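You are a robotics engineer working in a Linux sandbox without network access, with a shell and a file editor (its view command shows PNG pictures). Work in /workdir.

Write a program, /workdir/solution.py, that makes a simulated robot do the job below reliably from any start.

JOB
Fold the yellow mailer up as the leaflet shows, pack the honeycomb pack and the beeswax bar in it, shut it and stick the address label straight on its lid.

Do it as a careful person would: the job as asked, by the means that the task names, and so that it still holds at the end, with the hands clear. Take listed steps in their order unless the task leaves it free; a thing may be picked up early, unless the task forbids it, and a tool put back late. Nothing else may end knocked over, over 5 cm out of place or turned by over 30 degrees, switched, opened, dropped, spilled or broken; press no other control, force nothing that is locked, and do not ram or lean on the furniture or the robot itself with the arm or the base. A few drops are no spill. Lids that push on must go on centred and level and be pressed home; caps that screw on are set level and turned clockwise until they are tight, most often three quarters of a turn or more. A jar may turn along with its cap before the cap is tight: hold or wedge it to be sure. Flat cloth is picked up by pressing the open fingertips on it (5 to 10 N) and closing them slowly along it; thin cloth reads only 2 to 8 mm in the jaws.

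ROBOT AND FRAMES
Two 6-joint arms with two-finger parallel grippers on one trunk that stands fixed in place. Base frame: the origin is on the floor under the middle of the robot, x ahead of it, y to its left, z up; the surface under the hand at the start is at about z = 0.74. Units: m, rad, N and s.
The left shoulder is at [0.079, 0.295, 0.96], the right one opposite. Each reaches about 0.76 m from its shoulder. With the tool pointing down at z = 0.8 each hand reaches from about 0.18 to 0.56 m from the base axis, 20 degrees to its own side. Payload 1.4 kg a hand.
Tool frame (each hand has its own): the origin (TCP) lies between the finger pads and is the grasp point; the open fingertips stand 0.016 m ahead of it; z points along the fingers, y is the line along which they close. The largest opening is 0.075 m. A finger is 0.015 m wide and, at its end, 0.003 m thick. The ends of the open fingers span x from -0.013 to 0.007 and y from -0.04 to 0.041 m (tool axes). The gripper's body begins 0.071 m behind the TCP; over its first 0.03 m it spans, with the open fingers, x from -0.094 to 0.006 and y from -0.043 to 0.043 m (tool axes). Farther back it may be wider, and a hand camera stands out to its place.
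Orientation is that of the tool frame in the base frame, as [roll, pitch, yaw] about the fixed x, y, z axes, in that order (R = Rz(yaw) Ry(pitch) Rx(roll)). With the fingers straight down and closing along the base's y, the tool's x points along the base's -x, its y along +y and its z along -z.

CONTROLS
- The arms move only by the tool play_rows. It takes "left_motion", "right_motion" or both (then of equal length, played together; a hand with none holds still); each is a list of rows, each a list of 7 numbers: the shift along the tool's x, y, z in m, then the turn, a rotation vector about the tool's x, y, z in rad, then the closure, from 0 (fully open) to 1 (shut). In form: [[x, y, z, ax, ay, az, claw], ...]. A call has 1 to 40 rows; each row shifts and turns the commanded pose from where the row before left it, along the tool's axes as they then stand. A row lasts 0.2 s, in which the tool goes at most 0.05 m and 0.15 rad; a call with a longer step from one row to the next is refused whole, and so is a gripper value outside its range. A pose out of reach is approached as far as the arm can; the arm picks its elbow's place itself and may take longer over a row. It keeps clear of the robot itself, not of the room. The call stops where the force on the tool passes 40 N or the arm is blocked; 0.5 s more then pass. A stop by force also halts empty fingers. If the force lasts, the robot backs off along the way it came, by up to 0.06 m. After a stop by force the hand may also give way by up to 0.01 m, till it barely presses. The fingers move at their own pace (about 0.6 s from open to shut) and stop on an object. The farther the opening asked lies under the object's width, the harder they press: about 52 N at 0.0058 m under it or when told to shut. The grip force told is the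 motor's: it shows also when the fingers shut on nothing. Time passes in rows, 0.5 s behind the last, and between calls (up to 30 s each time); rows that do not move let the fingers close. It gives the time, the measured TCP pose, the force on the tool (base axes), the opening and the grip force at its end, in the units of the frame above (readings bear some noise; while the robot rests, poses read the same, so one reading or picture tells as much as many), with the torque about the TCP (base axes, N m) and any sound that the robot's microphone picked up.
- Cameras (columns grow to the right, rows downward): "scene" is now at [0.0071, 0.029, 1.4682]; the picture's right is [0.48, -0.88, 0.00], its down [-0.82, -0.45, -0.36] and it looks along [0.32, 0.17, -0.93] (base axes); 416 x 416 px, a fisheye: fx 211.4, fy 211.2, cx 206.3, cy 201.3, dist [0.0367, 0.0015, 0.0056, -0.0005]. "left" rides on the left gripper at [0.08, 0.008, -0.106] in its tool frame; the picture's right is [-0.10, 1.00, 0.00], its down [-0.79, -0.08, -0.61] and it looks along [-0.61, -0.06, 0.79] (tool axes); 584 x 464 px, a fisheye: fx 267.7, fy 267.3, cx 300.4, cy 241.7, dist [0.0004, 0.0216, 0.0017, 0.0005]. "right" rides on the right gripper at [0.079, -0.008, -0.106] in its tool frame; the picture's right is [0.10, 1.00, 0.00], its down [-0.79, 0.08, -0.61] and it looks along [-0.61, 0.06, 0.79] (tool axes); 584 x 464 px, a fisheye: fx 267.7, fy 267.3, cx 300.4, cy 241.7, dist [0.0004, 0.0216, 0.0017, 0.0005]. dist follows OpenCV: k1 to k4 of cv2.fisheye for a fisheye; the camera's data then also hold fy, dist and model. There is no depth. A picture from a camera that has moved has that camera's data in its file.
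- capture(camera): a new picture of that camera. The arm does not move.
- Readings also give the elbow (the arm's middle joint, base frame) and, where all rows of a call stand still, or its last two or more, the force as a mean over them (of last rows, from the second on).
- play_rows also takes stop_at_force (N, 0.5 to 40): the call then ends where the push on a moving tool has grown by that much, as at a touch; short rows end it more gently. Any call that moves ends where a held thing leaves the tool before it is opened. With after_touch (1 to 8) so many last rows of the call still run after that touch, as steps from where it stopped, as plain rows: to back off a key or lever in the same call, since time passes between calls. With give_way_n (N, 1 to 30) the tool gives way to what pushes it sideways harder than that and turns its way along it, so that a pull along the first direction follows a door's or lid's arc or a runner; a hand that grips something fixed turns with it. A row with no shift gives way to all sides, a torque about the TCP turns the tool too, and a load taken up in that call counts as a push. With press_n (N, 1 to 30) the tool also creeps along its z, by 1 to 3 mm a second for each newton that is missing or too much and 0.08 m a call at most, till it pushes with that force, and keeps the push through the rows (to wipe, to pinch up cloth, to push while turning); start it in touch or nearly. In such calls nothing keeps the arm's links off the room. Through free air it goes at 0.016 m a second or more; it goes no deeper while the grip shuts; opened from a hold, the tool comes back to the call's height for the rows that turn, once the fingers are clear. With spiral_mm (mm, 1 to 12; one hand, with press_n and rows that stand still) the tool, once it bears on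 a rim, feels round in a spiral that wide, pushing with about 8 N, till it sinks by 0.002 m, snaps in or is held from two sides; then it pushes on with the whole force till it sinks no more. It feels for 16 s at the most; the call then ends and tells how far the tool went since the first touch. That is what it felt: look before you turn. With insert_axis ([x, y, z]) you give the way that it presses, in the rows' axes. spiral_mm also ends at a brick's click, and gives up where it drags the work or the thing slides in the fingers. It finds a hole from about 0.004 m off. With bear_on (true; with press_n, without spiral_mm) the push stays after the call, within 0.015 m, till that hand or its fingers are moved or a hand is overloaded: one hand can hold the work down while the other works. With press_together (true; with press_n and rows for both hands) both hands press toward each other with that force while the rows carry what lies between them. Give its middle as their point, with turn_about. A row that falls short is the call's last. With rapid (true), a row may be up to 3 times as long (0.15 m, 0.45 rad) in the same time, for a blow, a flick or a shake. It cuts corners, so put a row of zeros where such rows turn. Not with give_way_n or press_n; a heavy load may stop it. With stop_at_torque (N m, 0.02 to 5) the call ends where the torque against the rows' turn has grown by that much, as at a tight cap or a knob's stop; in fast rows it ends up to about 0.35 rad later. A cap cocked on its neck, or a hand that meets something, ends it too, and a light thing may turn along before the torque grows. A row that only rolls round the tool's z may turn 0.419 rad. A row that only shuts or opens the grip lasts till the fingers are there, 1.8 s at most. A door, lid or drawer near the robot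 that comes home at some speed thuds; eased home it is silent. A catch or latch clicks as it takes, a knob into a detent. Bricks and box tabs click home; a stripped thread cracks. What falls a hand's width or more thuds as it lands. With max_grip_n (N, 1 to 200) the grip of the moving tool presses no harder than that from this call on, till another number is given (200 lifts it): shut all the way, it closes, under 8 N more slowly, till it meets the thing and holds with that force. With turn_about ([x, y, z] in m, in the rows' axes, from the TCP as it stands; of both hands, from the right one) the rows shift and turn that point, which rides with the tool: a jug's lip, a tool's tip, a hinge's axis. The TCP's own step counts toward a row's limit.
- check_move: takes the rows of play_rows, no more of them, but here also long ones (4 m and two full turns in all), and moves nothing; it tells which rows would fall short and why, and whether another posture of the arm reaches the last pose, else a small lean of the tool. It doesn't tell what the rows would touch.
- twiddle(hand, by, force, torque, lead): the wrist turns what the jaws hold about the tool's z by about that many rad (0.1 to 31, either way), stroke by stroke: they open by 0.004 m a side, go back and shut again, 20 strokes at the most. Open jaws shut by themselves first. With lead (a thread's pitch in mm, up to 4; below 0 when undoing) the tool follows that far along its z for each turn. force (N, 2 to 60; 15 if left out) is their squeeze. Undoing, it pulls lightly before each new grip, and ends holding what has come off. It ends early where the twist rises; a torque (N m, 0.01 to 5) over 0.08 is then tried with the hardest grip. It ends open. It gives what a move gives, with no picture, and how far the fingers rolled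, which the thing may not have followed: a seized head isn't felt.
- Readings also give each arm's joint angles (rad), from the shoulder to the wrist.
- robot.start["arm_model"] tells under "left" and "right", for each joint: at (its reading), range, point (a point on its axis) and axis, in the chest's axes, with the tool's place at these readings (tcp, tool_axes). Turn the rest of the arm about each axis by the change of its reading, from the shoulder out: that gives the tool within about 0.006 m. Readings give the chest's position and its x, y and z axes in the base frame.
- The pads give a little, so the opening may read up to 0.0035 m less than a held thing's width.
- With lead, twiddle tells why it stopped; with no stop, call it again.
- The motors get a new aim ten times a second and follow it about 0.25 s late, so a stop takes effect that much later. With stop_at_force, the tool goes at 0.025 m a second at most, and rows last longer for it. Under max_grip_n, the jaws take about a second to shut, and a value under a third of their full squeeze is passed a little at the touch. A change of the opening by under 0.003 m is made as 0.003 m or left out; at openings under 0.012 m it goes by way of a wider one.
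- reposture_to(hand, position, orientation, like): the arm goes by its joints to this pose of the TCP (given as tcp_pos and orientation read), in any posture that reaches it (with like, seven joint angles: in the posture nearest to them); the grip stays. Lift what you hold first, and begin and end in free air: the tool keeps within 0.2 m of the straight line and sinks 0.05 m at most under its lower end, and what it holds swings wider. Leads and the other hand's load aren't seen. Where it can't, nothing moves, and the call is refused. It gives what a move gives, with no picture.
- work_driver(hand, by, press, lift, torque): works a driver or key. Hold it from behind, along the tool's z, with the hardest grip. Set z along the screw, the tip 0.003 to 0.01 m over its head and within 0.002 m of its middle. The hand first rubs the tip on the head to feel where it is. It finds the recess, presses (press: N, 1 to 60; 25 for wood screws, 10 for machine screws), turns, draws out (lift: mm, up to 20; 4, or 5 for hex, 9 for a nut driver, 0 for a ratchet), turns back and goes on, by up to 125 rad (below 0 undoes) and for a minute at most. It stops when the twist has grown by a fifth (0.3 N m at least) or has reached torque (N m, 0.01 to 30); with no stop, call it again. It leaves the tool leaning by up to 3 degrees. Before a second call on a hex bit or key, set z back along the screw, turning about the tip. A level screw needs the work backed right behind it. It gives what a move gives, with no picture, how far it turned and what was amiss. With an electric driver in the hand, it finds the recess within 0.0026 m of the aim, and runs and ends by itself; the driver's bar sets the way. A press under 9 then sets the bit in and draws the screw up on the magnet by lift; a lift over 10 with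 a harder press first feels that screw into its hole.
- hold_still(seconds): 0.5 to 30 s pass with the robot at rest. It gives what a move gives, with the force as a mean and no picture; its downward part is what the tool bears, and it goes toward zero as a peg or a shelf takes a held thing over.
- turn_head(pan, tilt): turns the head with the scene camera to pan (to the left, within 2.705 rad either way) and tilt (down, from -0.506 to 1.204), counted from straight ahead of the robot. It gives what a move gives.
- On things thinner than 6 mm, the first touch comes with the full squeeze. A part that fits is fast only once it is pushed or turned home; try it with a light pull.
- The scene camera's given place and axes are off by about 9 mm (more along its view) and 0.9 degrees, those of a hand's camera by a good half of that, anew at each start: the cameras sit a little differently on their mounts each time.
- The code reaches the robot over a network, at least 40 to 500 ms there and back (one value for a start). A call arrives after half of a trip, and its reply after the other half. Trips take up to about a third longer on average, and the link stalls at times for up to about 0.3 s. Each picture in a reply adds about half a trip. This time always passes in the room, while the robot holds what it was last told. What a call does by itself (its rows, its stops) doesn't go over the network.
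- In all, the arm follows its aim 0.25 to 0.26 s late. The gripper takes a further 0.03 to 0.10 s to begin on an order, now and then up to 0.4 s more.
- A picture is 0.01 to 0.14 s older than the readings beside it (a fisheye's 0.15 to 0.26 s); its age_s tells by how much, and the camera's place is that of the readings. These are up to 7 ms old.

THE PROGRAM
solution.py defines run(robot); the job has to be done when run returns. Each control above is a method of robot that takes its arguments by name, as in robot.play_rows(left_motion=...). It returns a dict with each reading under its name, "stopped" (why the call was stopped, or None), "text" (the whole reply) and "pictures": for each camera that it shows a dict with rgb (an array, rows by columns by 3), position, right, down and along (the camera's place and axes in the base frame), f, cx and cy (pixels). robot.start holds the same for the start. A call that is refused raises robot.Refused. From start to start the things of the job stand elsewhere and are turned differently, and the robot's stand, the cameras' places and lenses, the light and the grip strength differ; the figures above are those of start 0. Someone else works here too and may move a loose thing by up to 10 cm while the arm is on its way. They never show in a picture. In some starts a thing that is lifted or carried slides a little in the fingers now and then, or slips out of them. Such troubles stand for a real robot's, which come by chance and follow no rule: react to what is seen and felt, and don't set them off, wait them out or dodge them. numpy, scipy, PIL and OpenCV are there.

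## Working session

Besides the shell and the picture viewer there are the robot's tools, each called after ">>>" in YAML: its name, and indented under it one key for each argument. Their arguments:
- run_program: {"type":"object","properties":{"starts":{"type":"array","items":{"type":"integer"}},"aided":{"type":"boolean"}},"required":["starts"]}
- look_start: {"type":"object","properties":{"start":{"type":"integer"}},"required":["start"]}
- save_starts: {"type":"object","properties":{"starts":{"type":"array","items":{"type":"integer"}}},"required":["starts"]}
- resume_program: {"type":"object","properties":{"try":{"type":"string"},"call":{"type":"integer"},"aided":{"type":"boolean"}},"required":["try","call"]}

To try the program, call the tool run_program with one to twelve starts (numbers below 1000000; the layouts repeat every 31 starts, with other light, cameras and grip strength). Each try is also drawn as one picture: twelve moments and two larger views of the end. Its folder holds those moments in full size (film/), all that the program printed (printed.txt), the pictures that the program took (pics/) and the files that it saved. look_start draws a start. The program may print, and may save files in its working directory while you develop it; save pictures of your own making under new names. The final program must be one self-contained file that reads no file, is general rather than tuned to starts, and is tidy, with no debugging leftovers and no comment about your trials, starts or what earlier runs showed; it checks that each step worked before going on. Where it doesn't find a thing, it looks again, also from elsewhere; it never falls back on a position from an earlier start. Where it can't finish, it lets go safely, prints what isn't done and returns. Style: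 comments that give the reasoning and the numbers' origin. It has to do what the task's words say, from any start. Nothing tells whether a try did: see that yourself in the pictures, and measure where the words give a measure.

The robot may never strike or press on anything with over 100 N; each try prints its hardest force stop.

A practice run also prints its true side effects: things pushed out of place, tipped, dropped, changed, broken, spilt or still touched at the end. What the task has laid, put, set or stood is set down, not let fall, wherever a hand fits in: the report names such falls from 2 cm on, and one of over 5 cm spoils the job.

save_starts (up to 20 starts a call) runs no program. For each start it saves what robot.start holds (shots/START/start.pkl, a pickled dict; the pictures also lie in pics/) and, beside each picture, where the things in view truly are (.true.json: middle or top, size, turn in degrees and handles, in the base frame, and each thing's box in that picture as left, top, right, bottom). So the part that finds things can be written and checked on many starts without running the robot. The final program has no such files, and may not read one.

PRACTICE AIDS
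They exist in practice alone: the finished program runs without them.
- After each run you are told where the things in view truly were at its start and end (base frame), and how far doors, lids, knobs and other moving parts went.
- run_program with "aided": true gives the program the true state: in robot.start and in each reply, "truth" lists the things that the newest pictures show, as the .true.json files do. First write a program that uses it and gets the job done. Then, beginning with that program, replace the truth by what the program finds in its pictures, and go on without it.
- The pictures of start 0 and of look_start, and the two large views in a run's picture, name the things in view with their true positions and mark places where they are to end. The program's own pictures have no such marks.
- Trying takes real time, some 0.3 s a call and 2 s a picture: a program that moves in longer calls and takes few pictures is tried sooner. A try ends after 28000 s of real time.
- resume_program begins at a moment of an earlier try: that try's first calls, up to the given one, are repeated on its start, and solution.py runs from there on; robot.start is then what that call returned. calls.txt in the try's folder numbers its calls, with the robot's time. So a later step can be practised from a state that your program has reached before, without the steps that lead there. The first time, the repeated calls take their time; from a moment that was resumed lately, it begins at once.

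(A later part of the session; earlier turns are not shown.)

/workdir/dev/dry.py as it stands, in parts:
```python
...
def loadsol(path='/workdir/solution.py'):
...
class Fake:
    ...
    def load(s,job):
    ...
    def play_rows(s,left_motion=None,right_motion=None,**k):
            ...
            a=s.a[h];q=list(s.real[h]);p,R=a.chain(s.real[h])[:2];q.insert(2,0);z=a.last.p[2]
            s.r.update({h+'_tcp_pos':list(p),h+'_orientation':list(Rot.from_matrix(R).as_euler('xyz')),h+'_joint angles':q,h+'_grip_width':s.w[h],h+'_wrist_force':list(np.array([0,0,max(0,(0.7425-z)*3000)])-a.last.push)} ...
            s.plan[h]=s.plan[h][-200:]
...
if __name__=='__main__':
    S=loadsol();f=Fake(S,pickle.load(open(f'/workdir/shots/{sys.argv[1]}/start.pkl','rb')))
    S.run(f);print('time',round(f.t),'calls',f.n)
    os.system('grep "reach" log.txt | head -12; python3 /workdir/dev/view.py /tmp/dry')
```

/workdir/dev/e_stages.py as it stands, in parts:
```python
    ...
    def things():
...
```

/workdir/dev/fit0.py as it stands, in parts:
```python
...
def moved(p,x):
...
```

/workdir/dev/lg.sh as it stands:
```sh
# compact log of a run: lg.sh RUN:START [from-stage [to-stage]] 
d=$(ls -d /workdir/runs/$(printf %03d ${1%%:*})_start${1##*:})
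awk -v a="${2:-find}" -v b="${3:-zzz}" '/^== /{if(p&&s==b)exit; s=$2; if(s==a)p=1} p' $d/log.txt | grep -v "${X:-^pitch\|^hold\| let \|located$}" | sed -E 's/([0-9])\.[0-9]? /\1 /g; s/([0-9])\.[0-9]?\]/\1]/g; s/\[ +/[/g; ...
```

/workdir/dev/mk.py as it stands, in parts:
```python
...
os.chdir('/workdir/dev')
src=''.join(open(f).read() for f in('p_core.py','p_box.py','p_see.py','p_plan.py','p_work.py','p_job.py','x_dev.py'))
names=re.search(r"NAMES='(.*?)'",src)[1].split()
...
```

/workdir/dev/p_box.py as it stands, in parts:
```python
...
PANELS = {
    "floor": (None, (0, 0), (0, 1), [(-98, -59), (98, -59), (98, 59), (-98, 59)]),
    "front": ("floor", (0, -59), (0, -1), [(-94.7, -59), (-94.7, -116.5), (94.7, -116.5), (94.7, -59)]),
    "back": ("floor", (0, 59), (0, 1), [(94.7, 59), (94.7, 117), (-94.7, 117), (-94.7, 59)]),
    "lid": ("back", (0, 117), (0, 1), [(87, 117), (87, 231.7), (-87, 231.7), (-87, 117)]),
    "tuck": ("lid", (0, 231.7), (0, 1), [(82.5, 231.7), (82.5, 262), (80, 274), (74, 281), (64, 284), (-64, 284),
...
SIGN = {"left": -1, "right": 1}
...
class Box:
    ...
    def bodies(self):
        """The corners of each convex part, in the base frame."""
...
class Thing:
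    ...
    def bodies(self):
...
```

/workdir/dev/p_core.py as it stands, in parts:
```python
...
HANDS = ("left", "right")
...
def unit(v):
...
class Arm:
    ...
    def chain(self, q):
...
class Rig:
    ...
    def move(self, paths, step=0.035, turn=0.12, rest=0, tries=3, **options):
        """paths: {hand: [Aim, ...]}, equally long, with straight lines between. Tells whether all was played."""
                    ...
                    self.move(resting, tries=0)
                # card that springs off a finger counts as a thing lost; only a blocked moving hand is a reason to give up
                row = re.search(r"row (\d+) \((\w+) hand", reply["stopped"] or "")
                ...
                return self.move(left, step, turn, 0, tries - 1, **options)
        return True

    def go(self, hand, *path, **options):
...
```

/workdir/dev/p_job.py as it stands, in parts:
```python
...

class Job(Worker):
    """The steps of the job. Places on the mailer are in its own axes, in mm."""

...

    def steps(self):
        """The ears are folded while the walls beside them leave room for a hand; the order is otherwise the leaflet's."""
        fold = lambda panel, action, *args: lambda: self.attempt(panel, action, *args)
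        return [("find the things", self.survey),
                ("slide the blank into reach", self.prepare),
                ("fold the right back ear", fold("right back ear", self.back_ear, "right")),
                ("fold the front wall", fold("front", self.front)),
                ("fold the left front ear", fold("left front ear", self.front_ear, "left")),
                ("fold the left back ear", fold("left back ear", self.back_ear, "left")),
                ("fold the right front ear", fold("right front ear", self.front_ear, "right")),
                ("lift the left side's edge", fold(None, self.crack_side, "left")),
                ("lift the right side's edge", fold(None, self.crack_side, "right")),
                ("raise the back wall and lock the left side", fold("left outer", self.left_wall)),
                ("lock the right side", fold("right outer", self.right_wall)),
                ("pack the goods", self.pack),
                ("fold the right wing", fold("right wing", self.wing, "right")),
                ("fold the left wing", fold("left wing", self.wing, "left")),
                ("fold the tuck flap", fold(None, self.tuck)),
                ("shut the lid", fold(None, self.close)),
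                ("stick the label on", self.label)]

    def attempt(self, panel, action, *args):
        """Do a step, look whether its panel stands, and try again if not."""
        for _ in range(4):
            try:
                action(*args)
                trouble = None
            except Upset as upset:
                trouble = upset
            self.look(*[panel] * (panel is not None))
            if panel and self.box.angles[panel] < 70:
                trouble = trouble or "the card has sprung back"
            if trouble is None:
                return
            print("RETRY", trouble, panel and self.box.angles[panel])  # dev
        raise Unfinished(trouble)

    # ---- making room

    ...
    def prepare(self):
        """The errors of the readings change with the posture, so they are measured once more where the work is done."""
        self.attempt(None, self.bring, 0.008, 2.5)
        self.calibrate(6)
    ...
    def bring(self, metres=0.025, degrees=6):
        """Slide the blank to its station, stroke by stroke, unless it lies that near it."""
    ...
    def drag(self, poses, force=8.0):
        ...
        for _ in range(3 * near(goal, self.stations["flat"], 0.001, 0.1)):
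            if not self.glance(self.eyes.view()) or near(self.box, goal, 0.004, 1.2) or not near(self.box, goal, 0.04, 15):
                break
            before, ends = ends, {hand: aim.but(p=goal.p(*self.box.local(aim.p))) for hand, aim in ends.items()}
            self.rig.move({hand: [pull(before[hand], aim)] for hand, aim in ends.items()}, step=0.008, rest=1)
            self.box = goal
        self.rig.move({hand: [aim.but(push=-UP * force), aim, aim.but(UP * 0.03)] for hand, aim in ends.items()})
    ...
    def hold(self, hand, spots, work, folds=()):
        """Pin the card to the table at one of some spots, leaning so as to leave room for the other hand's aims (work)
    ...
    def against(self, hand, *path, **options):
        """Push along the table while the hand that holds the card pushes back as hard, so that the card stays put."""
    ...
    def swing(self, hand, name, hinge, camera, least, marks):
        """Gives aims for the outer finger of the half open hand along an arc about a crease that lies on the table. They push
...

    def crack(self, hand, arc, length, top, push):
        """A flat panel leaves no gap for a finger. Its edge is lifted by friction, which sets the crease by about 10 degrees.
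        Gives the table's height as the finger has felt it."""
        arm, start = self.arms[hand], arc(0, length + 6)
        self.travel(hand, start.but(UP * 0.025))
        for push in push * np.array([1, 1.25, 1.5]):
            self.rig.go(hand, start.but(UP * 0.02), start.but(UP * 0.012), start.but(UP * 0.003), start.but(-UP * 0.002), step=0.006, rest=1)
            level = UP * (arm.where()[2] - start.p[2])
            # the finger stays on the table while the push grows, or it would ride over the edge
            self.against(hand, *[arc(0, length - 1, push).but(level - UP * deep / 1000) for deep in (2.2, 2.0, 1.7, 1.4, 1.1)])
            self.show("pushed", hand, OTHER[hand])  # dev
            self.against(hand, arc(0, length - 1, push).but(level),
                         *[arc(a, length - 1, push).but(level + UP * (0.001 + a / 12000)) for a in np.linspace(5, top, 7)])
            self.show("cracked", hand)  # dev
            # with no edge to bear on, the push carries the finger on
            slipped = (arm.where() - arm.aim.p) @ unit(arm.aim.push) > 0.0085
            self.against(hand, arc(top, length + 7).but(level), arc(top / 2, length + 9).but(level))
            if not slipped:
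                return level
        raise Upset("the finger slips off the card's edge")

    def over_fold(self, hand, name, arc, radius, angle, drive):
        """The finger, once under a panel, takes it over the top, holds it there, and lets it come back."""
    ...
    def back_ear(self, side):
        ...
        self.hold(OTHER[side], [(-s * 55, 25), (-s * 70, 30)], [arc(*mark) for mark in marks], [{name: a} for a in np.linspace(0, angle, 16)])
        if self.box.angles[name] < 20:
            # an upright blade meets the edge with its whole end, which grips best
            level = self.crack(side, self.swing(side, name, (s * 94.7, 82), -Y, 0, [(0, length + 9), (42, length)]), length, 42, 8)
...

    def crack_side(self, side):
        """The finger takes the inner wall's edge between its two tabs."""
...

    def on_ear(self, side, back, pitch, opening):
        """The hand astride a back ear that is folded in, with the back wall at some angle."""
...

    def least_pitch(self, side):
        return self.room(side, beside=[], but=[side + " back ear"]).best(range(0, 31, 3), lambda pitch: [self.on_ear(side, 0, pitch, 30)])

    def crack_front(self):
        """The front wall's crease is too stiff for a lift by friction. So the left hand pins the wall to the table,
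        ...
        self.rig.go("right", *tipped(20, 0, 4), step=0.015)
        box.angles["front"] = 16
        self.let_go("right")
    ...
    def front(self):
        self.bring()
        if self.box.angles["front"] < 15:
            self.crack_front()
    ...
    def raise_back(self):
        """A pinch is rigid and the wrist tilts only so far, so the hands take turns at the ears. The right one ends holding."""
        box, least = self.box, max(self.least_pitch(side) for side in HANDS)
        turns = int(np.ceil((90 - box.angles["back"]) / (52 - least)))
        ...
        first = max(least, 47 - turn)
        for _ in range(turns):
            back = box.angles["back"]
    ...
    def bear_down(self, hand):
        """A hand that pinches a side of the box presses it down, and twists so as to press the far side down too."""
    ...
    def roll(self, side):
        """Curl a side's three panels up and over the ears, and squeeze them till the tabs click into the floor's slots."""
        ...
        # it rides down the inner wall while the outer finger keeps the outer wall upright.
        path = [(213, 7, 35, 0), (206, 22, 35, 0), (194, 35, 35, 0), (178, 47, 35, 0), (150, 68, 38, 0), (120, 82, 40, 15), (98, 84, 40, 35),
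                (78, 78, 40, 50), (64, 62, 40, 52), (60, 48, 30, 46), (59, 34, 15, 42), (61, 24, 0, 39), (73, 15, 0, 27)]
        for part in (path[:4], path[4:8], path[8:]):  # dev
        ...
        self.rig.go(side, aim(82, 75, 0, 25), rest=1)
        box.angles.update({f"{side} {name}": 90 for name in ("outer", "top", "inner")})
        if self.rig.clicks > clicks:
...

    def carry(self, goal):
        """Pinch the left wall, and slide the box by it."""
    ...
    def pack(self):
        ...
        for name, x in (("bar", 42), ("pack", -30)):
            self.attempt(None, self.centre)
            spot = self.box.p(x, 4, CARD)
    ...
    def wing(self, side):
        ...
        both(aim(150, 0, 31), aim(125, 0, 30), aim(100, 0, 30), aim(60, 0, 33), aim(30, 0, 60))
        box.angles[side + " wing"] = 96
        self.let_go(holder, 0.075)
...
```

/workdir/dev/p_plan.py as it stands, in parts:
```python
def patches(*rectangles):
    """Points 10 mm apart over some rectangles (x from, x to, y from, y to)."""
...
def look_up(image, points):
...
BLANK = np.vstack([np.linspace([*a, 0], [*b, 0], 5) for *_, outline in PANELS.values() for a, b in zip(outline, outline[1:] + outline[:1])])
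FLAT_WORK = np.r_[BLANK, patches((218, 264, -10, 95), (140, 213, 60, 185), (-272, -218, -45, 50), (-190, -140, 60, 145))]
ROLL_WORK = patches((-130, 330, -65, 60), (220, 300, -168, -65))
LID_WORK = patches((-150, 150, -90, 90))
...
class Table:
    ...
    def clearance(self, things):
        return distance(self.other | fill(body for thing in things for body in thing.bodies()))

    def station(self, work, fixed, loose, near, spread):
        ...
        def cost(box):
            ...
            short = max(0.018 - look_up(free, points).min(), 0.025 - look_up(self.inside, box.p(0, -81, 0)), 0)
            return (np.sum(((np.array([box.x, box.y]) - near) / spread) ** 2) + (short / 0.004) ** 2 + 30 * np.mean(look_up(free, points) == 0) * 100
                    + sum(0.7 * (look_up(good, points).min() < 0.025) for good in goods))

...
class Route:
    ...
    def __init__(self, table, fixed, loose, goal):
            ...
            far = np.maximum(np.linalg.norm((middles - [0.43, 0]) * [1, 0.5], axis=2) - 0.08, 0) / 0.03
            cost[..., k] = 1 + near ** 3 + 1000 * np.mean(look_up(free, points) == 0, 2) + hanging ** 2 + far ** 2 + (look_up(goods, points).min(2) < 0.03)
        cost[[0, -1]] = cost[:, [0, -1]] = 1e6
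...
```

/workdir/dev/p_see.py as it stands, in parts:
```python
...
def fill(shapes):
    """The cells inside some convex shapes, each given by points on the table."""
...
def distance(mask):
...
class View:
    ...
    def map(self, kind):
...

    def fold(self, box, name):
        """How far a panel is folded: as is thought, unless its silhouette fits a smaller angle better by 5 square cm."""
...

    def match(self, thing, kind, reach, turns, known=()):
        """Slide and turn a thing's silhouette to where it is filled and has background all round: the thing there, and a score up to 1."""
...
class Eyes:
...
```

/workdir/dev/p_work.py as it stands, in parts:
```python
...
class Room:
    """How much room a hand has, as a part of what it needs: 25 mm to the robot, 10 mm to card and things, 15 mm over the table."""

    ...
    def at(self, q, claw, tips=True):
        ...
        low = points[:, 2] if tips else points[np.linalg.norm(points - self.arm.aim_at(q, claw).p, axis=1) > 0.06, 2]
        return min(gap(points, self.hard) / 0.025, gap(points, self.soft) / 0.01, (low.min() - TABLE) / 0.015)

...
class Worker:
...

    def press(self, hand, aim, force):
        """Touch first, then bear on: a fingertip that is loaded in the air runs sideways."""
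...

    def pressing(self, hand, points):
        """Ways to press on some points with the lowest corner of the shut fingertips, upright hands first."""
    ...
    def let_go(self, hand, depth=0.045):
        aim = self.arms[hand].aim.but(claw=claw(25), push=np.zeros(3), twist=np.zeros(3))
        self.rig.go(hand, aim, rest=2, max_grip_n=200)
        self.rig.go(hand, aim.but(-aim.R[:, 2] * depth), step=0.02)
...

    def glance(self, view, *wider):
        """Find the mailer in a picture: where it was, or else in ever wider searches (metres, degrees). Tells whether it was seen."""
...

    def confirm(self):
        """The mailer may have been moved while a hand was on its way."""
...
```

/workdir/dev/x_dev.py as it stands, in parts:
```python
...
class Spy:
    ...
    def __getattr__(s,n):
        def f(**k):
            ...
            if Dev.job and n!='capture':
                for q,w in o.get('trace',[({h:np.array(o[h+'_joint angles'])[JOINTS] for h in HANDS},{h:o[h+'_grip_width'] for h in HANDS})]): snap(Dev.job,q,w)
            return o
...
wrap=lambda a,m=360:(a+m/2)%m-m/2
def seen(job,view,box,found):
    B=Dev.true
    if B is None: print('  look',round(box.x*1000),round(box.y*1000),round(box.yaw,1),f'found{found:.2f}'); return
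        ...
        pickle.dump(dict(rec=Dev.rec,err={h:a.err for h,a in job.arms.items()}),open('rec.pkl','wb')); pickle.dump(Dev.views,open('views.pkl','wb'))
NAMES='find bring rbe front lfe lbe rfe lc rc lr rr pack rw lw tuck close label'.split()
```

View /workdir/v.png

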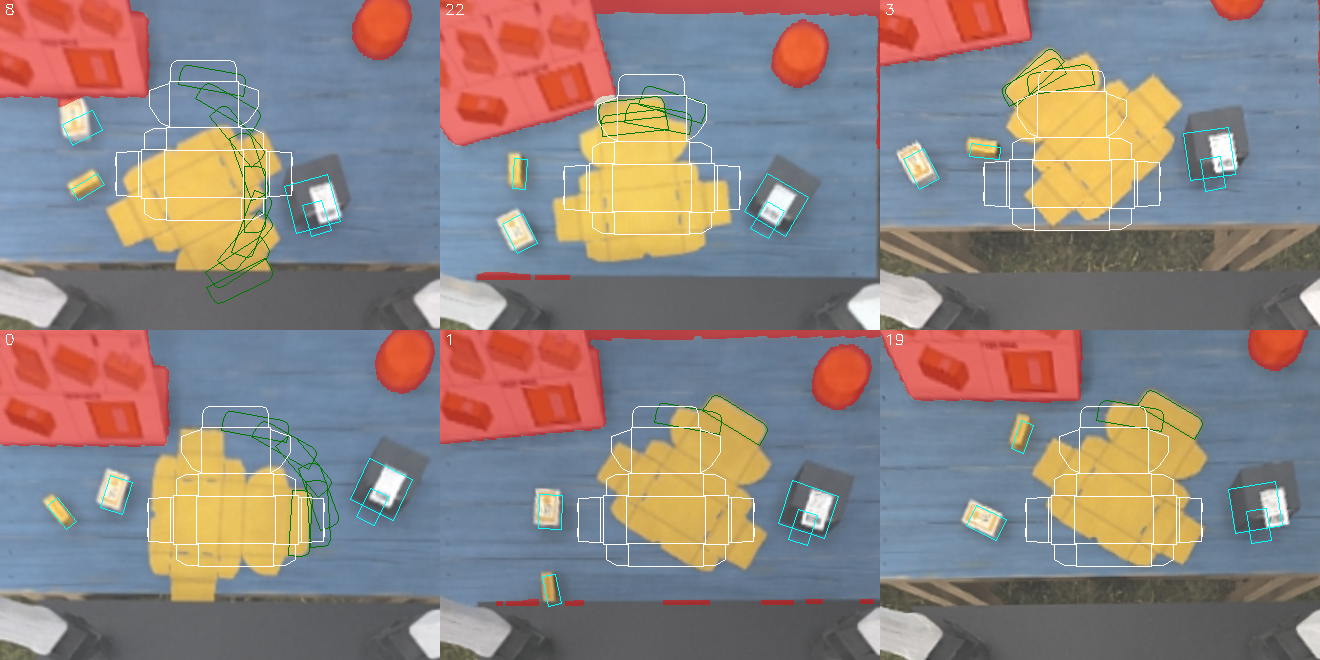

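```bash
cd /workdir/dev; cat > stubs.py <<'EOF'
import sys,os,pickle,time,io,zlib,numpy as np
sys.path.insert(0,'/workdir/dev')
from dry import *
from scipy.spatial import cKDTree
def fake(S,st):
    f=Fake(S,pickle.load(open(f'/workdir/shots/{int(st)%31}/start.pkl','rb')))
    f.r.update(left_finger_force=0,right_finger_force=0);pr=f.play_rows;f.held=0
    def play(**k):
        o=pr(**k);o['heard']='click' if k.get('max_grip_n')==7 else None
        for h in S.HANDS:
            a=f.a[h]
            if o[h+'_grip_width']<1e-4 and hasattr(a,'last') and abs(a.last.p[1])<0.5 : o[h+'_grip_width']=f.held if h=='left' and f.held else 0.002*f.pinched[h]
        return o
    f.play_rows=play;f.pinched=dict(left=0,right=0);return f
class V:
    source=('scene',)
    def fit(s,make,spread,*a): make(np.zeros(len(spread))); return np.zeros(len(spread)),None,1.0
    def misses(s,t): return False
    def agreement(s,box): return box.angles['lid']
def stub(S,f):
    S.Eyes.view=lambda s,*a:V();S.Job.calibrate=lambda s,n:None
    S.Job.locate=lambda s,view,box,*a,**k:(box,1.0);S.Job.spot=lambda s,v,n,r:s.things[n].at(s.things[n].x,s.things[n].y,s.things[n].yaw)
    def wrapm(name,before=None,after=None):
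        g=getattr(S.Job,name)
        def w(s,*a,**k):
            if before: before(*a)
            o=g(s,*a,**k)
            if after: after(*a)
            return o
        setattr(S.Job,name,w)
    wrapm('take',lambda n,goal,o:setattr(f,'held',goal.size[1]/1000-0.002));wrapm('shift',None,lambda *a:setattr(f,'held',0))
    wrapm('pinch',lambda h,*a:f.pinched.update({h:1}));wrapm('let_go',lambda h,*a:f.pinched.update({h:0}))
def finish(S,job,f):
    print('time',round(f.t),'calls',f.n)
    pickle.dump(dict(rec=S.Dev.rec,err={h:a.err for h,a in job.arms.items()}),open('rec.pkl','wb'))
    worst={}
    for r in S.Dev.rec:
        P=[job.arms[h].shape(r['q'][h],1-r['w'][h]/0.075) for h in S.HANDS]
        d=min(cKDTree(P[0]).query(P[1],distance_upper_bound=.1)[0].min(),.1);t=min(cKDTree(S.TRUNK).query(np.vstack(P),distance_upper_bound=.1)[0].min(),.1)
        worst[r['tag']]=np.minimum(worst.get(r['tag'],1),[d,t])
    print('hands/trunk',' '.join(f'{k}:{v[0]*1000:.0f}/{v[1]*1000:.0f}' for k,v in worst.items()))
    print(os.popen('grep "^==\\|reach\\|tight\\|stations\\|RETRY" log.txt | cut -c1-110 | sed "s/np.float64//g"').read().replace('\n','; '))
EOF
cat > dry2.py <<'EOF'
"""dry2.py RUN:START FROM TO : run stages kinematically from a saved state (looks are stubbed)"""
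from stubs import *
S=loadsol();r,st=sys.argv[1].split(':');d=f'/workdir/runs/{int(r):03d}_start{st}';f=fake(S,st)
raw=pickle.load(open(f'{d}/state_{sys.argv[2]}.pkl','rb'));L=S.Loader(io.BytesIO(zlib.decompress(raw['data'])));L.robot=S.Spy(f);job=L.load()['job'];S.Dev.job=job;f.load(job)
for h,a in job.arms.items(): f.r.update({h+'_tcp_pos':list(a.p),h+'_orientation':list(Rot.from_matrix(a.R).as_euler('xyz'))})
stub(S,f);N=S.NAMES
for name,(_,g) in list(zip(N,job.steps()))[N.index(sys.argv[2]):N.index(sys.argv[3])+1]: job.tag=name;S.print('==',name);g()
finish(S,job,f)
EOF
cat > dry3.py <<'EOF'
"""dry3.py RUN:START [TO]: whole job kinematically, from the survey view of a run; looks are stubbed"""
from stubs import *
S=loadsol();r,st=sys.argv[1].split(':');d=f'/workdir/runs/{int(r):03d}_start{st}';f=fake(S,st)
P=pickle.load(open(d+'/plan.pkl','rb'));view=S.View(P['lens'],P['p'],P['R']);view.source=('scene',None,None)
job=S.Job(S.Spy(f));S.Dev.job=job;S.Eyes.view=lambda s,*a:view;S.Job.calibrate=lambda s,n:None;job.survey();stub(S,f)
for name,(_,g) in list(zip(S.NAMES,job.steps()))[1:]:
    job.tag=name;S.print('==',name);g()
    if sys.argv[2:]==[name]: break
finish(S,job,f)
EOF
python3 - <<'EOF'
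s=open('p_work.py').read()
a=s.index("    def glance(");b=s.index("    def confirm(")
s=s[:a]+'''    def locate(self, view, box, *wider):
        """The mailer in a picture: where it was, or else in ever wider searches (metres, degrees). Gives it and the part of its outline that was found."""
        loose = {name: 8 for name, angle in box.angles.items() if angle}
        best, found = view.refine(box, "yellow", loose)
        for reach, turn in ((0.13, 35), *wider):
            other, better = view.refine(view.match(box, "yellow", reach, range(-turn, turn + 1, 5))[0], "yellow", loose, (8, 5, 3, 2))
            if better > 1.2 * found:
                best, found = other, better
            if found > 0.7:
                break
        return box.at(best.x, best.y, best.yaw), found

    def glance(self, view, others=(), wider=()):
        """Find the mailer, folded as is thought unless one of some other states fills its silhouette better by 5 square cm. Tells whether it was seen."""
        fits = [self.locate(view, self.box.at(self.box.x, self.box.y, self.box.yaw, **state), *wider) for state in ({}, *others)]
        gains = [view.agreement(box) + 5 * (k == 0) for k, (box, _) in enumerate(fits)]
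        box, found = fits[np.argmax(gains)]
        self.seen(view, box, found, gains)  # dev
        if found > 0.35:
            self.box = box
        return found > 0.35

    def look(self, *others):
        """Find the mailer and whatever else has been moved. Gives the picture."""
        for view in self.views():
            # the folded box looks much the same from behind, so only the flat blank is tried all the way round
            if self.glance(view, others, [(0.35, 80 if self.box.angles["back"] else 180)]):
                gone = [name for name, thing in self.things.items() if thing.base == TABLE and view.misses(thing)]
                for name in gone + ["label"] * ("feeder" in gone and "label" in self.things):
                    self.find(name, view)
                return view
        raise Unfinished("the mailer was not found")

'''+s[b:]
a=s.index("    def press(");b=s.index("    def pressing(")
s=s[:a]+'''    def touch(self, hand, aim):
        """Come down on something, and give the shift from the aim to its true height. The calibration leaves up to 5 mm of doubt
        about that. The arm yields 0.7 mm to a newton, and the hand another 0.2 mm, which the readings do not show."""
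        arm = self.arms[hand]
        self.rig.go(hand, aim.but(UP * 0.004), aim.but(-UP * 0.008), step=0.004, rest=1)
        self.show("touch", hand)  # dev
        return UP * (arm.where()[2] - aim.p[2] + 0.0002 * arm.force[2])

    def press(self, hand, aim, force):
        """Touch first, then bear on: a fingertip that is loaded in the air runs sideways."""
        self.rig.go(hand, aim.but(self.touch(hand, aim) - UP * 0.0002 * force, push=-UP * force), rest=1)
        self.show("press", hand)  # dev

'''+s[b:]
open('p_work.py','w').write(s)
s=open('p_see.py').read()
a=s.index("    def fold(");b=s.index("    def match(")
s=s[:a]+s[b:]
open('p_see.py','w').write(s)
s=open('x_dev.py').read()
s=s.replace("def seen(job,view,box,found):\n","def seen(job,view,box,found,gains):\n    if len(gains)>1: print('  states',np.round(np.array(gains)-gains[0]+5))\n")
open('x_dev.py','w').write(s)
EOF
git -C /workdir status >/dev/null 2>&1 || (cd /workdir/dev && git init -q . && git add -A . && git -c user.email=a@b -c user.name=me commit -qm start); cp ../runs/059_start0/solution.py /tmp/s59.py; sed -e "s#loadsol()#loadsol('/tmp/s59.py')#" -e "s#stub(S,f);#S.Job.glance=lambda s,*a:True;V.fold=lambda s,b,n:b.angles[n];stub(S,f);#" dry2.py > /tmp/d59.py; PYTHONPATH=/workdir/dev python3 /tmp/d59.py 59:0 rbe rbe;  PYTHONPATH=/workdir/dev python3 /tmp/d59.py 59:1 rbe front; PYTHONPATH=/workdir/dev python3 /tmp/d59.py 59:19 rbe front; PYTHONPATH=/workdir/dev python3 /tmp/d59.py 59:22 rbe front; ./lg.sh 59:1 front front | cut -c1-150
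```

```text
== front 255 115 273
stopped: None ["left hand out of reach, approached as far as the arm can: row 8 (row 8: the arm would meet the robot's body; short by 0.004 m and 0.01
76 press l:[-15 -77 4] lag[0 -0 -0] F[-2 -1 4]
79 pinched r:[95 92 38] lag[0 -0 1] F[1 -3 1] w2 g50
80 tipped l:[-15 -77 4] lag[0 0 0] F[-1 -2 6] r:[93 30 127] lag[-1 0 -2] F[-2 3 -2] w2 g50 M(0,-17,1) tilt40 front=40 Rbe=89
 look (400,36,-90) err(0.9,-1.2,-0.7) found0.94 moved(-1,2,1)
89 press r:[44 21 -3] lag[4 -0 -4] F[-0 1 19] front=19
93 raised l:[-61 -90 31] lag[0 6 1] F[0 -2 -5] w32 g2 front=50
94 folded l:[-63 -21 28] lag[-1 -2 4] F[-2 -5 15] M(-1,2,-1) front=142 Lfe=-13 Rfe=-13
 look (401,36,-91) err(0.3,-0.8,-0.6) found0.94 moved(-1,2,-0) Lfe0/-11 Rfe0/-11
 fold front 90 65 0.0
100 done front=86 Lfe=-11 Rfe=-11bash: git: command not found
Traceback (most recent call last):
  File "/tmp/d59.py", line 3, in <module>
    S=loadsol('/tmp/s59.py');r,st=sys.argv[1].split(':');d=f'/workdir/runs/{int(r):03d}_start{st}';f=fake(S,st)
  File "/workdir/dev/dry.py", line 6, in loadsol
    sp=importlib.util.spec_from_file_location('sol',path);m=importlib.util.module_from_spec(sp);sp.loader.exec_module(m);return m
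                                                                                                ~~~~~~~~~~~~~~~~~~~~~^^^
  File "/tmp/s59.py", line 5, in <module>
    import cv2
ModuleNotFoundError: No module named 'cv2'
Traceback (most recent call last):
  File "/tmp/d59.py", line 3, in <module>
    S=loadsol('/tmp/s59.py');r,st=sys.argv[1].split(':');d=f'/workdir/runs/{int(r):03d}_start{st}';f=fake(S,st)
  File "/workdir/dev/dry.py", line 6, in loadsol
    sp=importlib.util.spec_from_file_location('sol',path);m=importlib.util.module_from_spec(sp);sp.loader.exec_module(m);return m
                                                                                                ~~~~~~~~~~~~~~~~~~~~~^^^
  File "/tmp/s59.py", line 5, in <module>
    import cv2
ModuleNotFoundError: No module named 'cv2'
Traceback (most recent call last):
  File "/tmp/d59.py", line 3, in <module>
    S=loadsol('/tmp/s59.py');r,st=sys.argv[1].split(':');d=f'/workdir/runs/{int(r):03d}_start{st}';f=fake(S,st)
  File "/workdir/dev/dry.py", line 6, in loadsol
    sp=importlib.util.spec_from_file_location('sol',path);m=importlib.util.module_from_spec(sp);sp.loader.exec_module(m);return m
                                                                                                ~~~~~~~~~~~~~~~~~~~~~^^^
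  File "/tmp/s59.py", line 5, in <module>
    import cv2
ModuleNotFoundError: No module named 'cv2'
Traceback (most recent call last):
  File "/tmp/d59.py", line 3, in <module>
    S=loadsol('/tmp/s59.py');r,st=sys.argv[1].split(':');d=f'/workdir/runs/{int(r):03d}_start{st}';f=fake(S,st)
  File "/workdir/dev/dry.py", line 6, in loadsol
    sp=importlib.util.spec_from_file_location('sol',path);m=importlib.util.module_from_spec(sp);sp.loader.exec_module(m);return m
                                                                                                ~~~~~~~~~~~~~~~~~~~~~^^^
  File "/tmp/s59.py", line 5, in <module>
    import cv2
ModuleNotFoundError: No module named 'cv2'
```

```bash
cd /workdir/dev; cp /tmp/d59.py d59.py; python3 d59.py 59:0 rbe front;  python3 d59.py 59:1 rbe front; python3 d59.py 59:19 rbe front; python3 d59.py 59:22 rbe front; rm d59.py; grep -h "^hold" ../runs/059_start{0,1,19,22}/log.txt | awk 'NR%9==1||NR%9==2' | head; grep -rh "would meet" ../runs/*/log.txt | sed 's/.*would meet/would meet/' | cut -c1-30 | sort | uniq -c
```

```text
time 126 calls 40
hands/trunk rbe:28/100 front:33/44
== rbe; == front; 
time 125 calls 40
hands/trunk rbe:28/100 front:30/26
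== rbe; == front; 
time 126 calls 40
hands/trunk rbe:27/100 front:33/41
== rbe; == front; 
time 127 calls 40
hands/trunk rbe:27/100 front:32/47
== rbe; == front; 
hold [-55.   25.    2.6] [ 0.  0. -1.] [-1.  0.  0.]
hold [-15.  -81.    2.6] [ 0.3 -0.1 -0.9] [-0.9 -0.4 -0.2]
hold [-15.  -81.    2.6] [ 0.5 -0.2 -0.9] [-0.8  0.3 -0.5]
hold [40.  22.   2.6] [ 0.1  0.5 -0.8] [-1.  -0.2 -0.2]
hold [40.  22.   2.6] [ 0.1  0.5 -0.8] [-1.  -0.2 -0.2]
hold [40.  22.   2.6] [ 0.1  0.7 -0.8] [-0.8 -0.4 -0.4]
hold [40.  22.   2.6] [ 0.1  0.7 -0.8] [-0.8 -0.4 -0.4]
hold [55.  25.   2.6] [ 0.2  0.3 -0.9] [-0.9 -0.3 -0.2]
      2 would meet the other arm; shor
      4 would meet the robot's body; s
```

```bash
cd /workdir/dev; ./lg.sh 59:1 rr | sed -n '49,70p' | cut -c1-150; mkdir -p old/v59; cp ../runs/059_start0/solution.py old/v59/
```

```text
 look (396,89,-92) err(-0.6,-0.5,-1.0) found0.59 moved(7,-4,-1) Lt93/83 Ro90/52 Rt90/47 Ri90/72
 fold right outer 90 50 41.6
 look (396,89,-92) err(-0.4,-0.6,-1.0) found0.83 moved(1,1,1) Lt93/83 Rt90/47 Ri91/72
RETRY the card has sprung back 50
283 pinched l:[-94 -21 32] lag[-0 -1 -1] F[-0 -2 0] w8 g50 M(2,1,1) Ro=52 Rt=47 Ri=72
284 carried l:[-93 -20 33] lag[1 -0 -0] F[1 3 -0] w8 g50 M(4,-0,-0)
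285 bear l:[-91 -23 31] lag[2 -3 -2] F[-4 -1 11] w9 g50 M(4,-0,0)
 look (400,96,-90) err(-0.7,-0.2,-0.6) found0.59 moved(4,-0,0) Lt93/84 Rt90/47 Ri90/72
288 (178, 47) r:[177 -11 42] lag[-0 2 -4] F[0 0 -1]
289 (78, 78) r:[79 -4 80] lag[1 9 2] F[14 -7 18] M(-5,4,3) Lt=85 Li=96 Rt=112 Ri=-1
stopped: stopped in row 13 (right hand): the force on the tool passed its limit at 47 N (the readings are from after the stop); the commanded pose is 
293 (73, 15) r:[75 34 63] lag[0 0 0] F[0 -0 4] M(-14,14,7) Rfe=104 Rbe=104 Ro=61 Rt=71 Ri=45
stopped: stopped in row 19 (right hand): the force on the tool passed its limit at 44 N (the readings are from after the stop); the commanded pose is 
297 shut r:[76 41 63] lag[0 -0 -0] F[1 -2 3] M(-12,18,8) Rt=81 Ri=33
stopped: stopped in row 4 (right hand): the force on the tool passed its limit at 43 N (the readings are from after the stop); the commanded pose is n
302 wiped r:[76 51 64] lag[-0 1 1] F[0 -0 1] M(-5,14,6) Rfe=93 Rbe=93 Rt=84 Ri=30
304 shut r:[73 38 46] lag[-20 52 38] F[0 0 24] M(-5,13,6) Rfe=105 Rbe=103 Ro=64 Rt=54 Ri=64
306 wiped r:[60 52 44] lag[-34 66 40] F[-0 -0 22] M(-5,13,6) Rfe=110 Rbe=107 Ro=67 Rt=40 Ri=79
308 shut r:[65 15 28] lag[-29 29 20] F[-4 3 11] M(-1,8,4) Rfe=102 Rbe=101 Ro=51 Rt=61 Ri=59
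310 wiped r:[63 22 23] lag[-30 36 19] F[-3 -3 18] M(-1,8,4) Rfe=100
 look (399,90,-92) err(0.1,-0.5,-0.7) found0.59 moved(7,-1,-1) Lt93/84 Ro90/39 Rt90/69 Ri90/17
 fold right outer 90 40 46.3
```

```bash
cd /workdir/dev; python3 - <<'EOF'
def sub(s,a,b,new):
    i=s.index(a);j=s.index(b,i);return s[:i]+new+s[j:]
def rep(s,a,b):
    assert s.count(a)==1,(a,s.count(a));return s.replace(a,b)
s=open('p_job.py').read()
s=rep(s,'''class Job(Worker):''','''def chain(side, *angles):
    """The angles of a side's three creases."""
    return {f"{side} {name}": angle for name, angle in zip(("outer", "top", "inner"), angles)}


# a side that is locked, one that has been rolled but has sprung open, and one that lies flat
LOCKED, LOOSE, FLAT = (90, 90, 90), (52, 42, 66), (0, 0, 0)


class Job(Worker):''')
s=sub(s,"    def steps(self):","    # ---- making room",'''    def steps(self):
        """The ears are folded while the walls beside them leave room for a hand; the order is otherwise the leaflet's."""
        step = lambda action, *args, states=(): partial(self.attempt, partial(action, *args), *states)
        fold = lambda panel, *action: step(*action, states=[{panel: angle} for angle in (90, 45, 20, 0)])
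        failures = [{"back": back, **chain("left", *side)} for back, side in ((46, LOOSE), (46, FLAT), (20, FLAT), (0, FLAT))]
        return [("find the things", self.survey),
                ("slide the blank into reach", self.prepare),
                ("fold the right back ear", fold("right back ear", self.back_ear, "right")),
                ("fold the front wall", fold("front", self.front)),
                ("fold the left front ear", fold("left front ear", self.front_ear, "left")),
                ("fold the left back ear", fold("left back ear", self.back_ear, "left")),
                ("fold the right front ear", fold("right front ear", self.front_ear, "right")),
                ("raise the back wall and lock the left side", step(self.left_wall, states=[{"back": 90, **chain("left", *LOCKED)}, *failures])),
                ("lock the right side", step(self.right_wall, states=[chain("right", *side) for side in (LOCKED, LOOSE, FLAT)])),
                ("pack the goods", self.pack),
                ("fold the right wing", fold("right wing", self.wing, "right")),
                ("fold the left wing", fold("left wing", self.wing, "left")),
                ("fold the tuck flap", step(self.tuck)),
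                ("shut the lid", step(self.close)),
                ("stick the label on", self.label)]

    def attempt(self, action, *states):
        """Do a step, look at the outcome, and try again if need be. states: how the card is to stand, and how else it may."""
        for _ in range(4):
            try:
                action()
                trouble = None
            except Upset as upset:
                trouble = upset
            self.look(*states)
            if states[0].items() <= self.box.angles.items() if states else trouble is None:
                return
            print("RETRY", trouble, states and {name: self.box.angles[name] for name in states[0]})  # dev
        raise Unfinished(trouble or "the card springs back")

''')
s=rep(s,"self.attempt(None, self.bring, 0.008, 2.5)","self.attempt(partial(self.bring, 0.008, 2.5))")
s=rep(s,"self.attempt(None, self.centre)","self.attempt(self.centre)")
s=sub(s,"    def crack(self","    def over_fold(",'''    def crack(self, hand, arc, length, top, push):
        """A flat panel leaves no gap for a finger. Its edge is lifted by friction, which sets the crease by about 10 degrees.
        Gives the table's height as the finger has felt it."""
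        arm, start = self.arms[hand], arc(0, length + 6)
        self.travel(hand, start.but(UP * 0.025))
        for push in (push, push * 1.15):
            self.rig.go(hand, start.but(UP * 0.02), start.but(UP * 0.012), step=0.006)
            level = self.touch(hand, start)
            # the finger stays on the table while the push grows, or it would ride over the edge
            self.against(hand, start.but(level - UP * 0.002), *[arc(0, length - 1, push).but(level - UP * deep / 1000) for deep in (2, 1.7, 1.4, 1.1)])
            self.show("pushed", hand, OTHER[hand])  # dev
            self.against(hand, arc(0, length - 1, push).but(level),
                         *[arc(a, length - 1, push).but(level + UP * (0.001 + a / 12000)) for a in np.linspace(5, top, 7)])
            self.show("cracked", hand)  # dev
            # with no edge to bear on, the push carries the finger on
            slipped = (arm.where() - arm.aim.p) @ unit(arm.aim.push) > 0.0085
            self.against(hand, arc(top, length + 7).but(level), arc(top / 2, length + 9).but(level))
            if not slipped:
                break
        return level

''')
s=sub(s,"    def crack_side(","    def on_ear(",'''    def crack_side(self, side, pinned=False):
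        """The finger takes the inner wall's edge between its two tabs. A push of over 9 N would buckle the innermost crease
        first; that would then take all of the roll, and the tabs would stay short of the floor."""
        s, marks = SIGN[side], [(0, 70), (52, 61)]
        arc = self.swing(side, side + " inner", (s * 157, -7), -Y, 0, marks)
        if not pinned:
            self.hold(OTHER[side], [(-s * 20, 5), (-s * 40, 22)], [arc(*mark) for mark in marks])
        self.crack(side, arc, 61, 52, 7.5)
        self.rig.go(side, self.arms[side].aim.but(UP * 0.02))
        self.box.angles[side + " top"] = 10
        self.show("let", side)  # dev

''')
s=sub(s,"    def least_pitch(","    def crack_front(",'''    def least_pitch(self, side):
        return self.room(side, beside=[], but=PANELS).best(range(0, 31, 3), lambda pitch: [self.on_ear(side, self.box.angles["back"], pitch, 30)])

''')
s=sub(s,"        box, least = self.box, max(self.least_pitch","        for _ in range(turns):",'''        box, rest = self.box, 90 - self.box.angles["back"]
        turns = 1 if rest < 52 - self.least_pitch("right") else max(2, int(np.ceil(rest / (52 - max(map(self.least_pitch, HANDS))))))
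        turn, side = rest / turns, HANDS[turns % 2]
        # the blade's sloping edge must stay off the lid
        first = max(47 - turn, *map(self.least_pitch, HANDS[-turns:]))
''')
s=rep(s,'''path = [(213, 7, 35, 0), (206, 22, 35, 0), (194, 35, 35, 0), (178, 47, 35, 0), (150, 68, 38, 0), (120, 82, 40, 15), (98, 84, 40, 35),
                (78, 78, 40, 50),''','''path = [(213, 7, 35, 0), (206, 22, 35, 0), (194, 35, 35, 0), (178, 47, 35, 0), (150, 66, 38, 0), (120, 77, 40, 15), (98, 78, 40, 35),
                (79, 73, 40, 50),''')
s=sub(s,"        box.angles.update({f\"{side} {name}\": 90 for","    def carry(",'''        box.angles.update(chain(side, *(LOCKED if self.rig.clicks > clicks else LOOSE)))

    def left_wall(self):
        """The back wall would spring back, so it is held till the left side has locked its ear in."""
        self.bring()
        if self.box.angles["left top"] == 0:
            self.crack_side("left")
            self.look()
        self.raise_back()
        self.bear_down("right")
        self.glance(self.eyes.view())
        self.roll("left")

''')
s=rep(s,'''        self.glance(self.eyes.view())
        self.roll("right")''','''        self.glance(self.eyes.view())
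        if self.box.angles["right top"] == 0:
            self.crack_side("right", True)
            self.glance(self.eyes.view())
        self.roll("right")''')
s=rep(s,'''        if self.box.angles[name] < 20:
''','''        if self.box.angles[name] == 0:
''')
s=rep(s,'''if self.box.angles["front"] < 15:''','''if self.box.angles["front"] == 0:''')
s=rep(s,"box.angles[side + \" wing\"] = 96","box.angles[side + \" wing\"] = 90")
s=rep(s,'''box.angles["front"] = 16''','''box.angles["front"] = 20''')
open('p_job.py','w').write(s)

s=open('p_work.py').read()
s=rep(s,"25 mm to the robot","38 mm to the robot")
s=rep(s,"gap(points, self.hard) / 0.025","gap(points, self.hard) / 0.038")
open('p_work.py','w').write(s)

s=open('p_plan.py').read()
s=rep(s,"patches((218, 264, -10, 95), (140, 213","patches((140, 213")
s=rep(s,"ROLL_WORK = patches((-130, 330, -65, 60), (220, 300, -168, -65))","ROLL_WORK = patches((-130, 330, -65, 60), (220, 300, -168, -65), (218, 264, 60, 95))")
s=rep(s,'''        return distance(self.other | fill(body for thing in things for body in thing.bodies()))''','''        """How far each cell is from the nearest obstacle; below 0 inside one."""
        taken = self.other | fill(body for thing in things for body in thing.bodies())
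        return distance(taken) - distance(~taken)''')
s=rep(s," + 30 * np.mean(look_up(free, points) == 0) * 100\n","\n")
s=rep(s," + 1000 * np.mean(look_up(free, points) == 0, 2)"," + 1000 * np.mean(look_up(free, points) <= 0, 2)")
open('p_plan.py','w').write(s)

s=open('p_core.py').read()
s=sub(s,"                # card that springs off","        return True\n",'''                # Card that springs off a finger counts as a thing lost, and a row that falls short ends the call.
                # Only a blocked moving hand is a reason to give up.
                short = re.search(r"out of reach.*?row (\\d+)", reply["text"])
                row = re.search(r"row (\\d+) \\((\\w+) hand", reply["stopped"] or "")
                if not tries or reply["stopped"] and (not row or row[2] in paths and "left the tool" not in reply["stopped"]):
                    return False
                done = first + (int(row[1]) - 1 if row else int(short[1]) if short else count)
                return done >= count or self.move({hand: aims[done:] for hand, aims in steps.items()}, step, turn, 0, tries - 1, **options)
''')
open('p_core.py','w').write(s)
s=open('x_dev.py').read()
s=rep(s," rfe lc rc lr rr"," rfe lr rr")
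open('x_dev.py','w').write(s)
EOF
python3 mk.py find label; python3 t_lay.py 59:8 59:22 59:3; (python3 dry3.py 59:8; python3 dry3.py 59:3 ) 2>&1
```

```text
59:8 {'flat': (390, 125, -90), 'roll': (390, 235, -90), 'lid': (390, 70, -90)}
59:22 {'flat': (390, 65, -90), 'roll': (390, 185, -90), 'lid': (390, 70, -90)}
59:3 {'flat': (420, 70, -90), 'roll': (420, 180, -90), 'lid': (415, 70, -90)}
time 915 calls 330
hands/trunk :100/100 bring:100/50 rbe:50/100 front:49/36 lfe:44/100 lbe:43/100 rfe:28/100 lr:29/61 rr:31/47 pack:100/47 rw:85/100 lw:85/100 tuck:100/59 close:39/100 label:28/25
stations [((0.39), (0.125)), ((0.39), (0.235)), ((0.39), np.; == bring; == rbe; == front; == lfe; == lbe; == rfe; tight left 0.58; == lr; == rr; == pack; tight left 0.78; tight left 0.72; == rw; == lw; == tuck; == close; == label; 
time 842 calls 307
hands/trunk :100/100 bring:100/100 rbe:47/100 front:38/61 lfe:44/100 lbe:43/100 rfe:31/100 lr:30/93 rr:28/77 pack:100/62 rw:85/100 lw:85/100 tuck:100/71 close:39/100 label:28/41
stations [((0.42), (0.07)), ((0.42), (0.18)), ((0.415), np.f; == bring; == rbe; == front; == lfe; == lbe; == rfe; tight left 0.6; == lr; == rr; == pack; tight left 0.78; tight left 0.72; == rw; == lw; == tuck; == close; == label; 
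```

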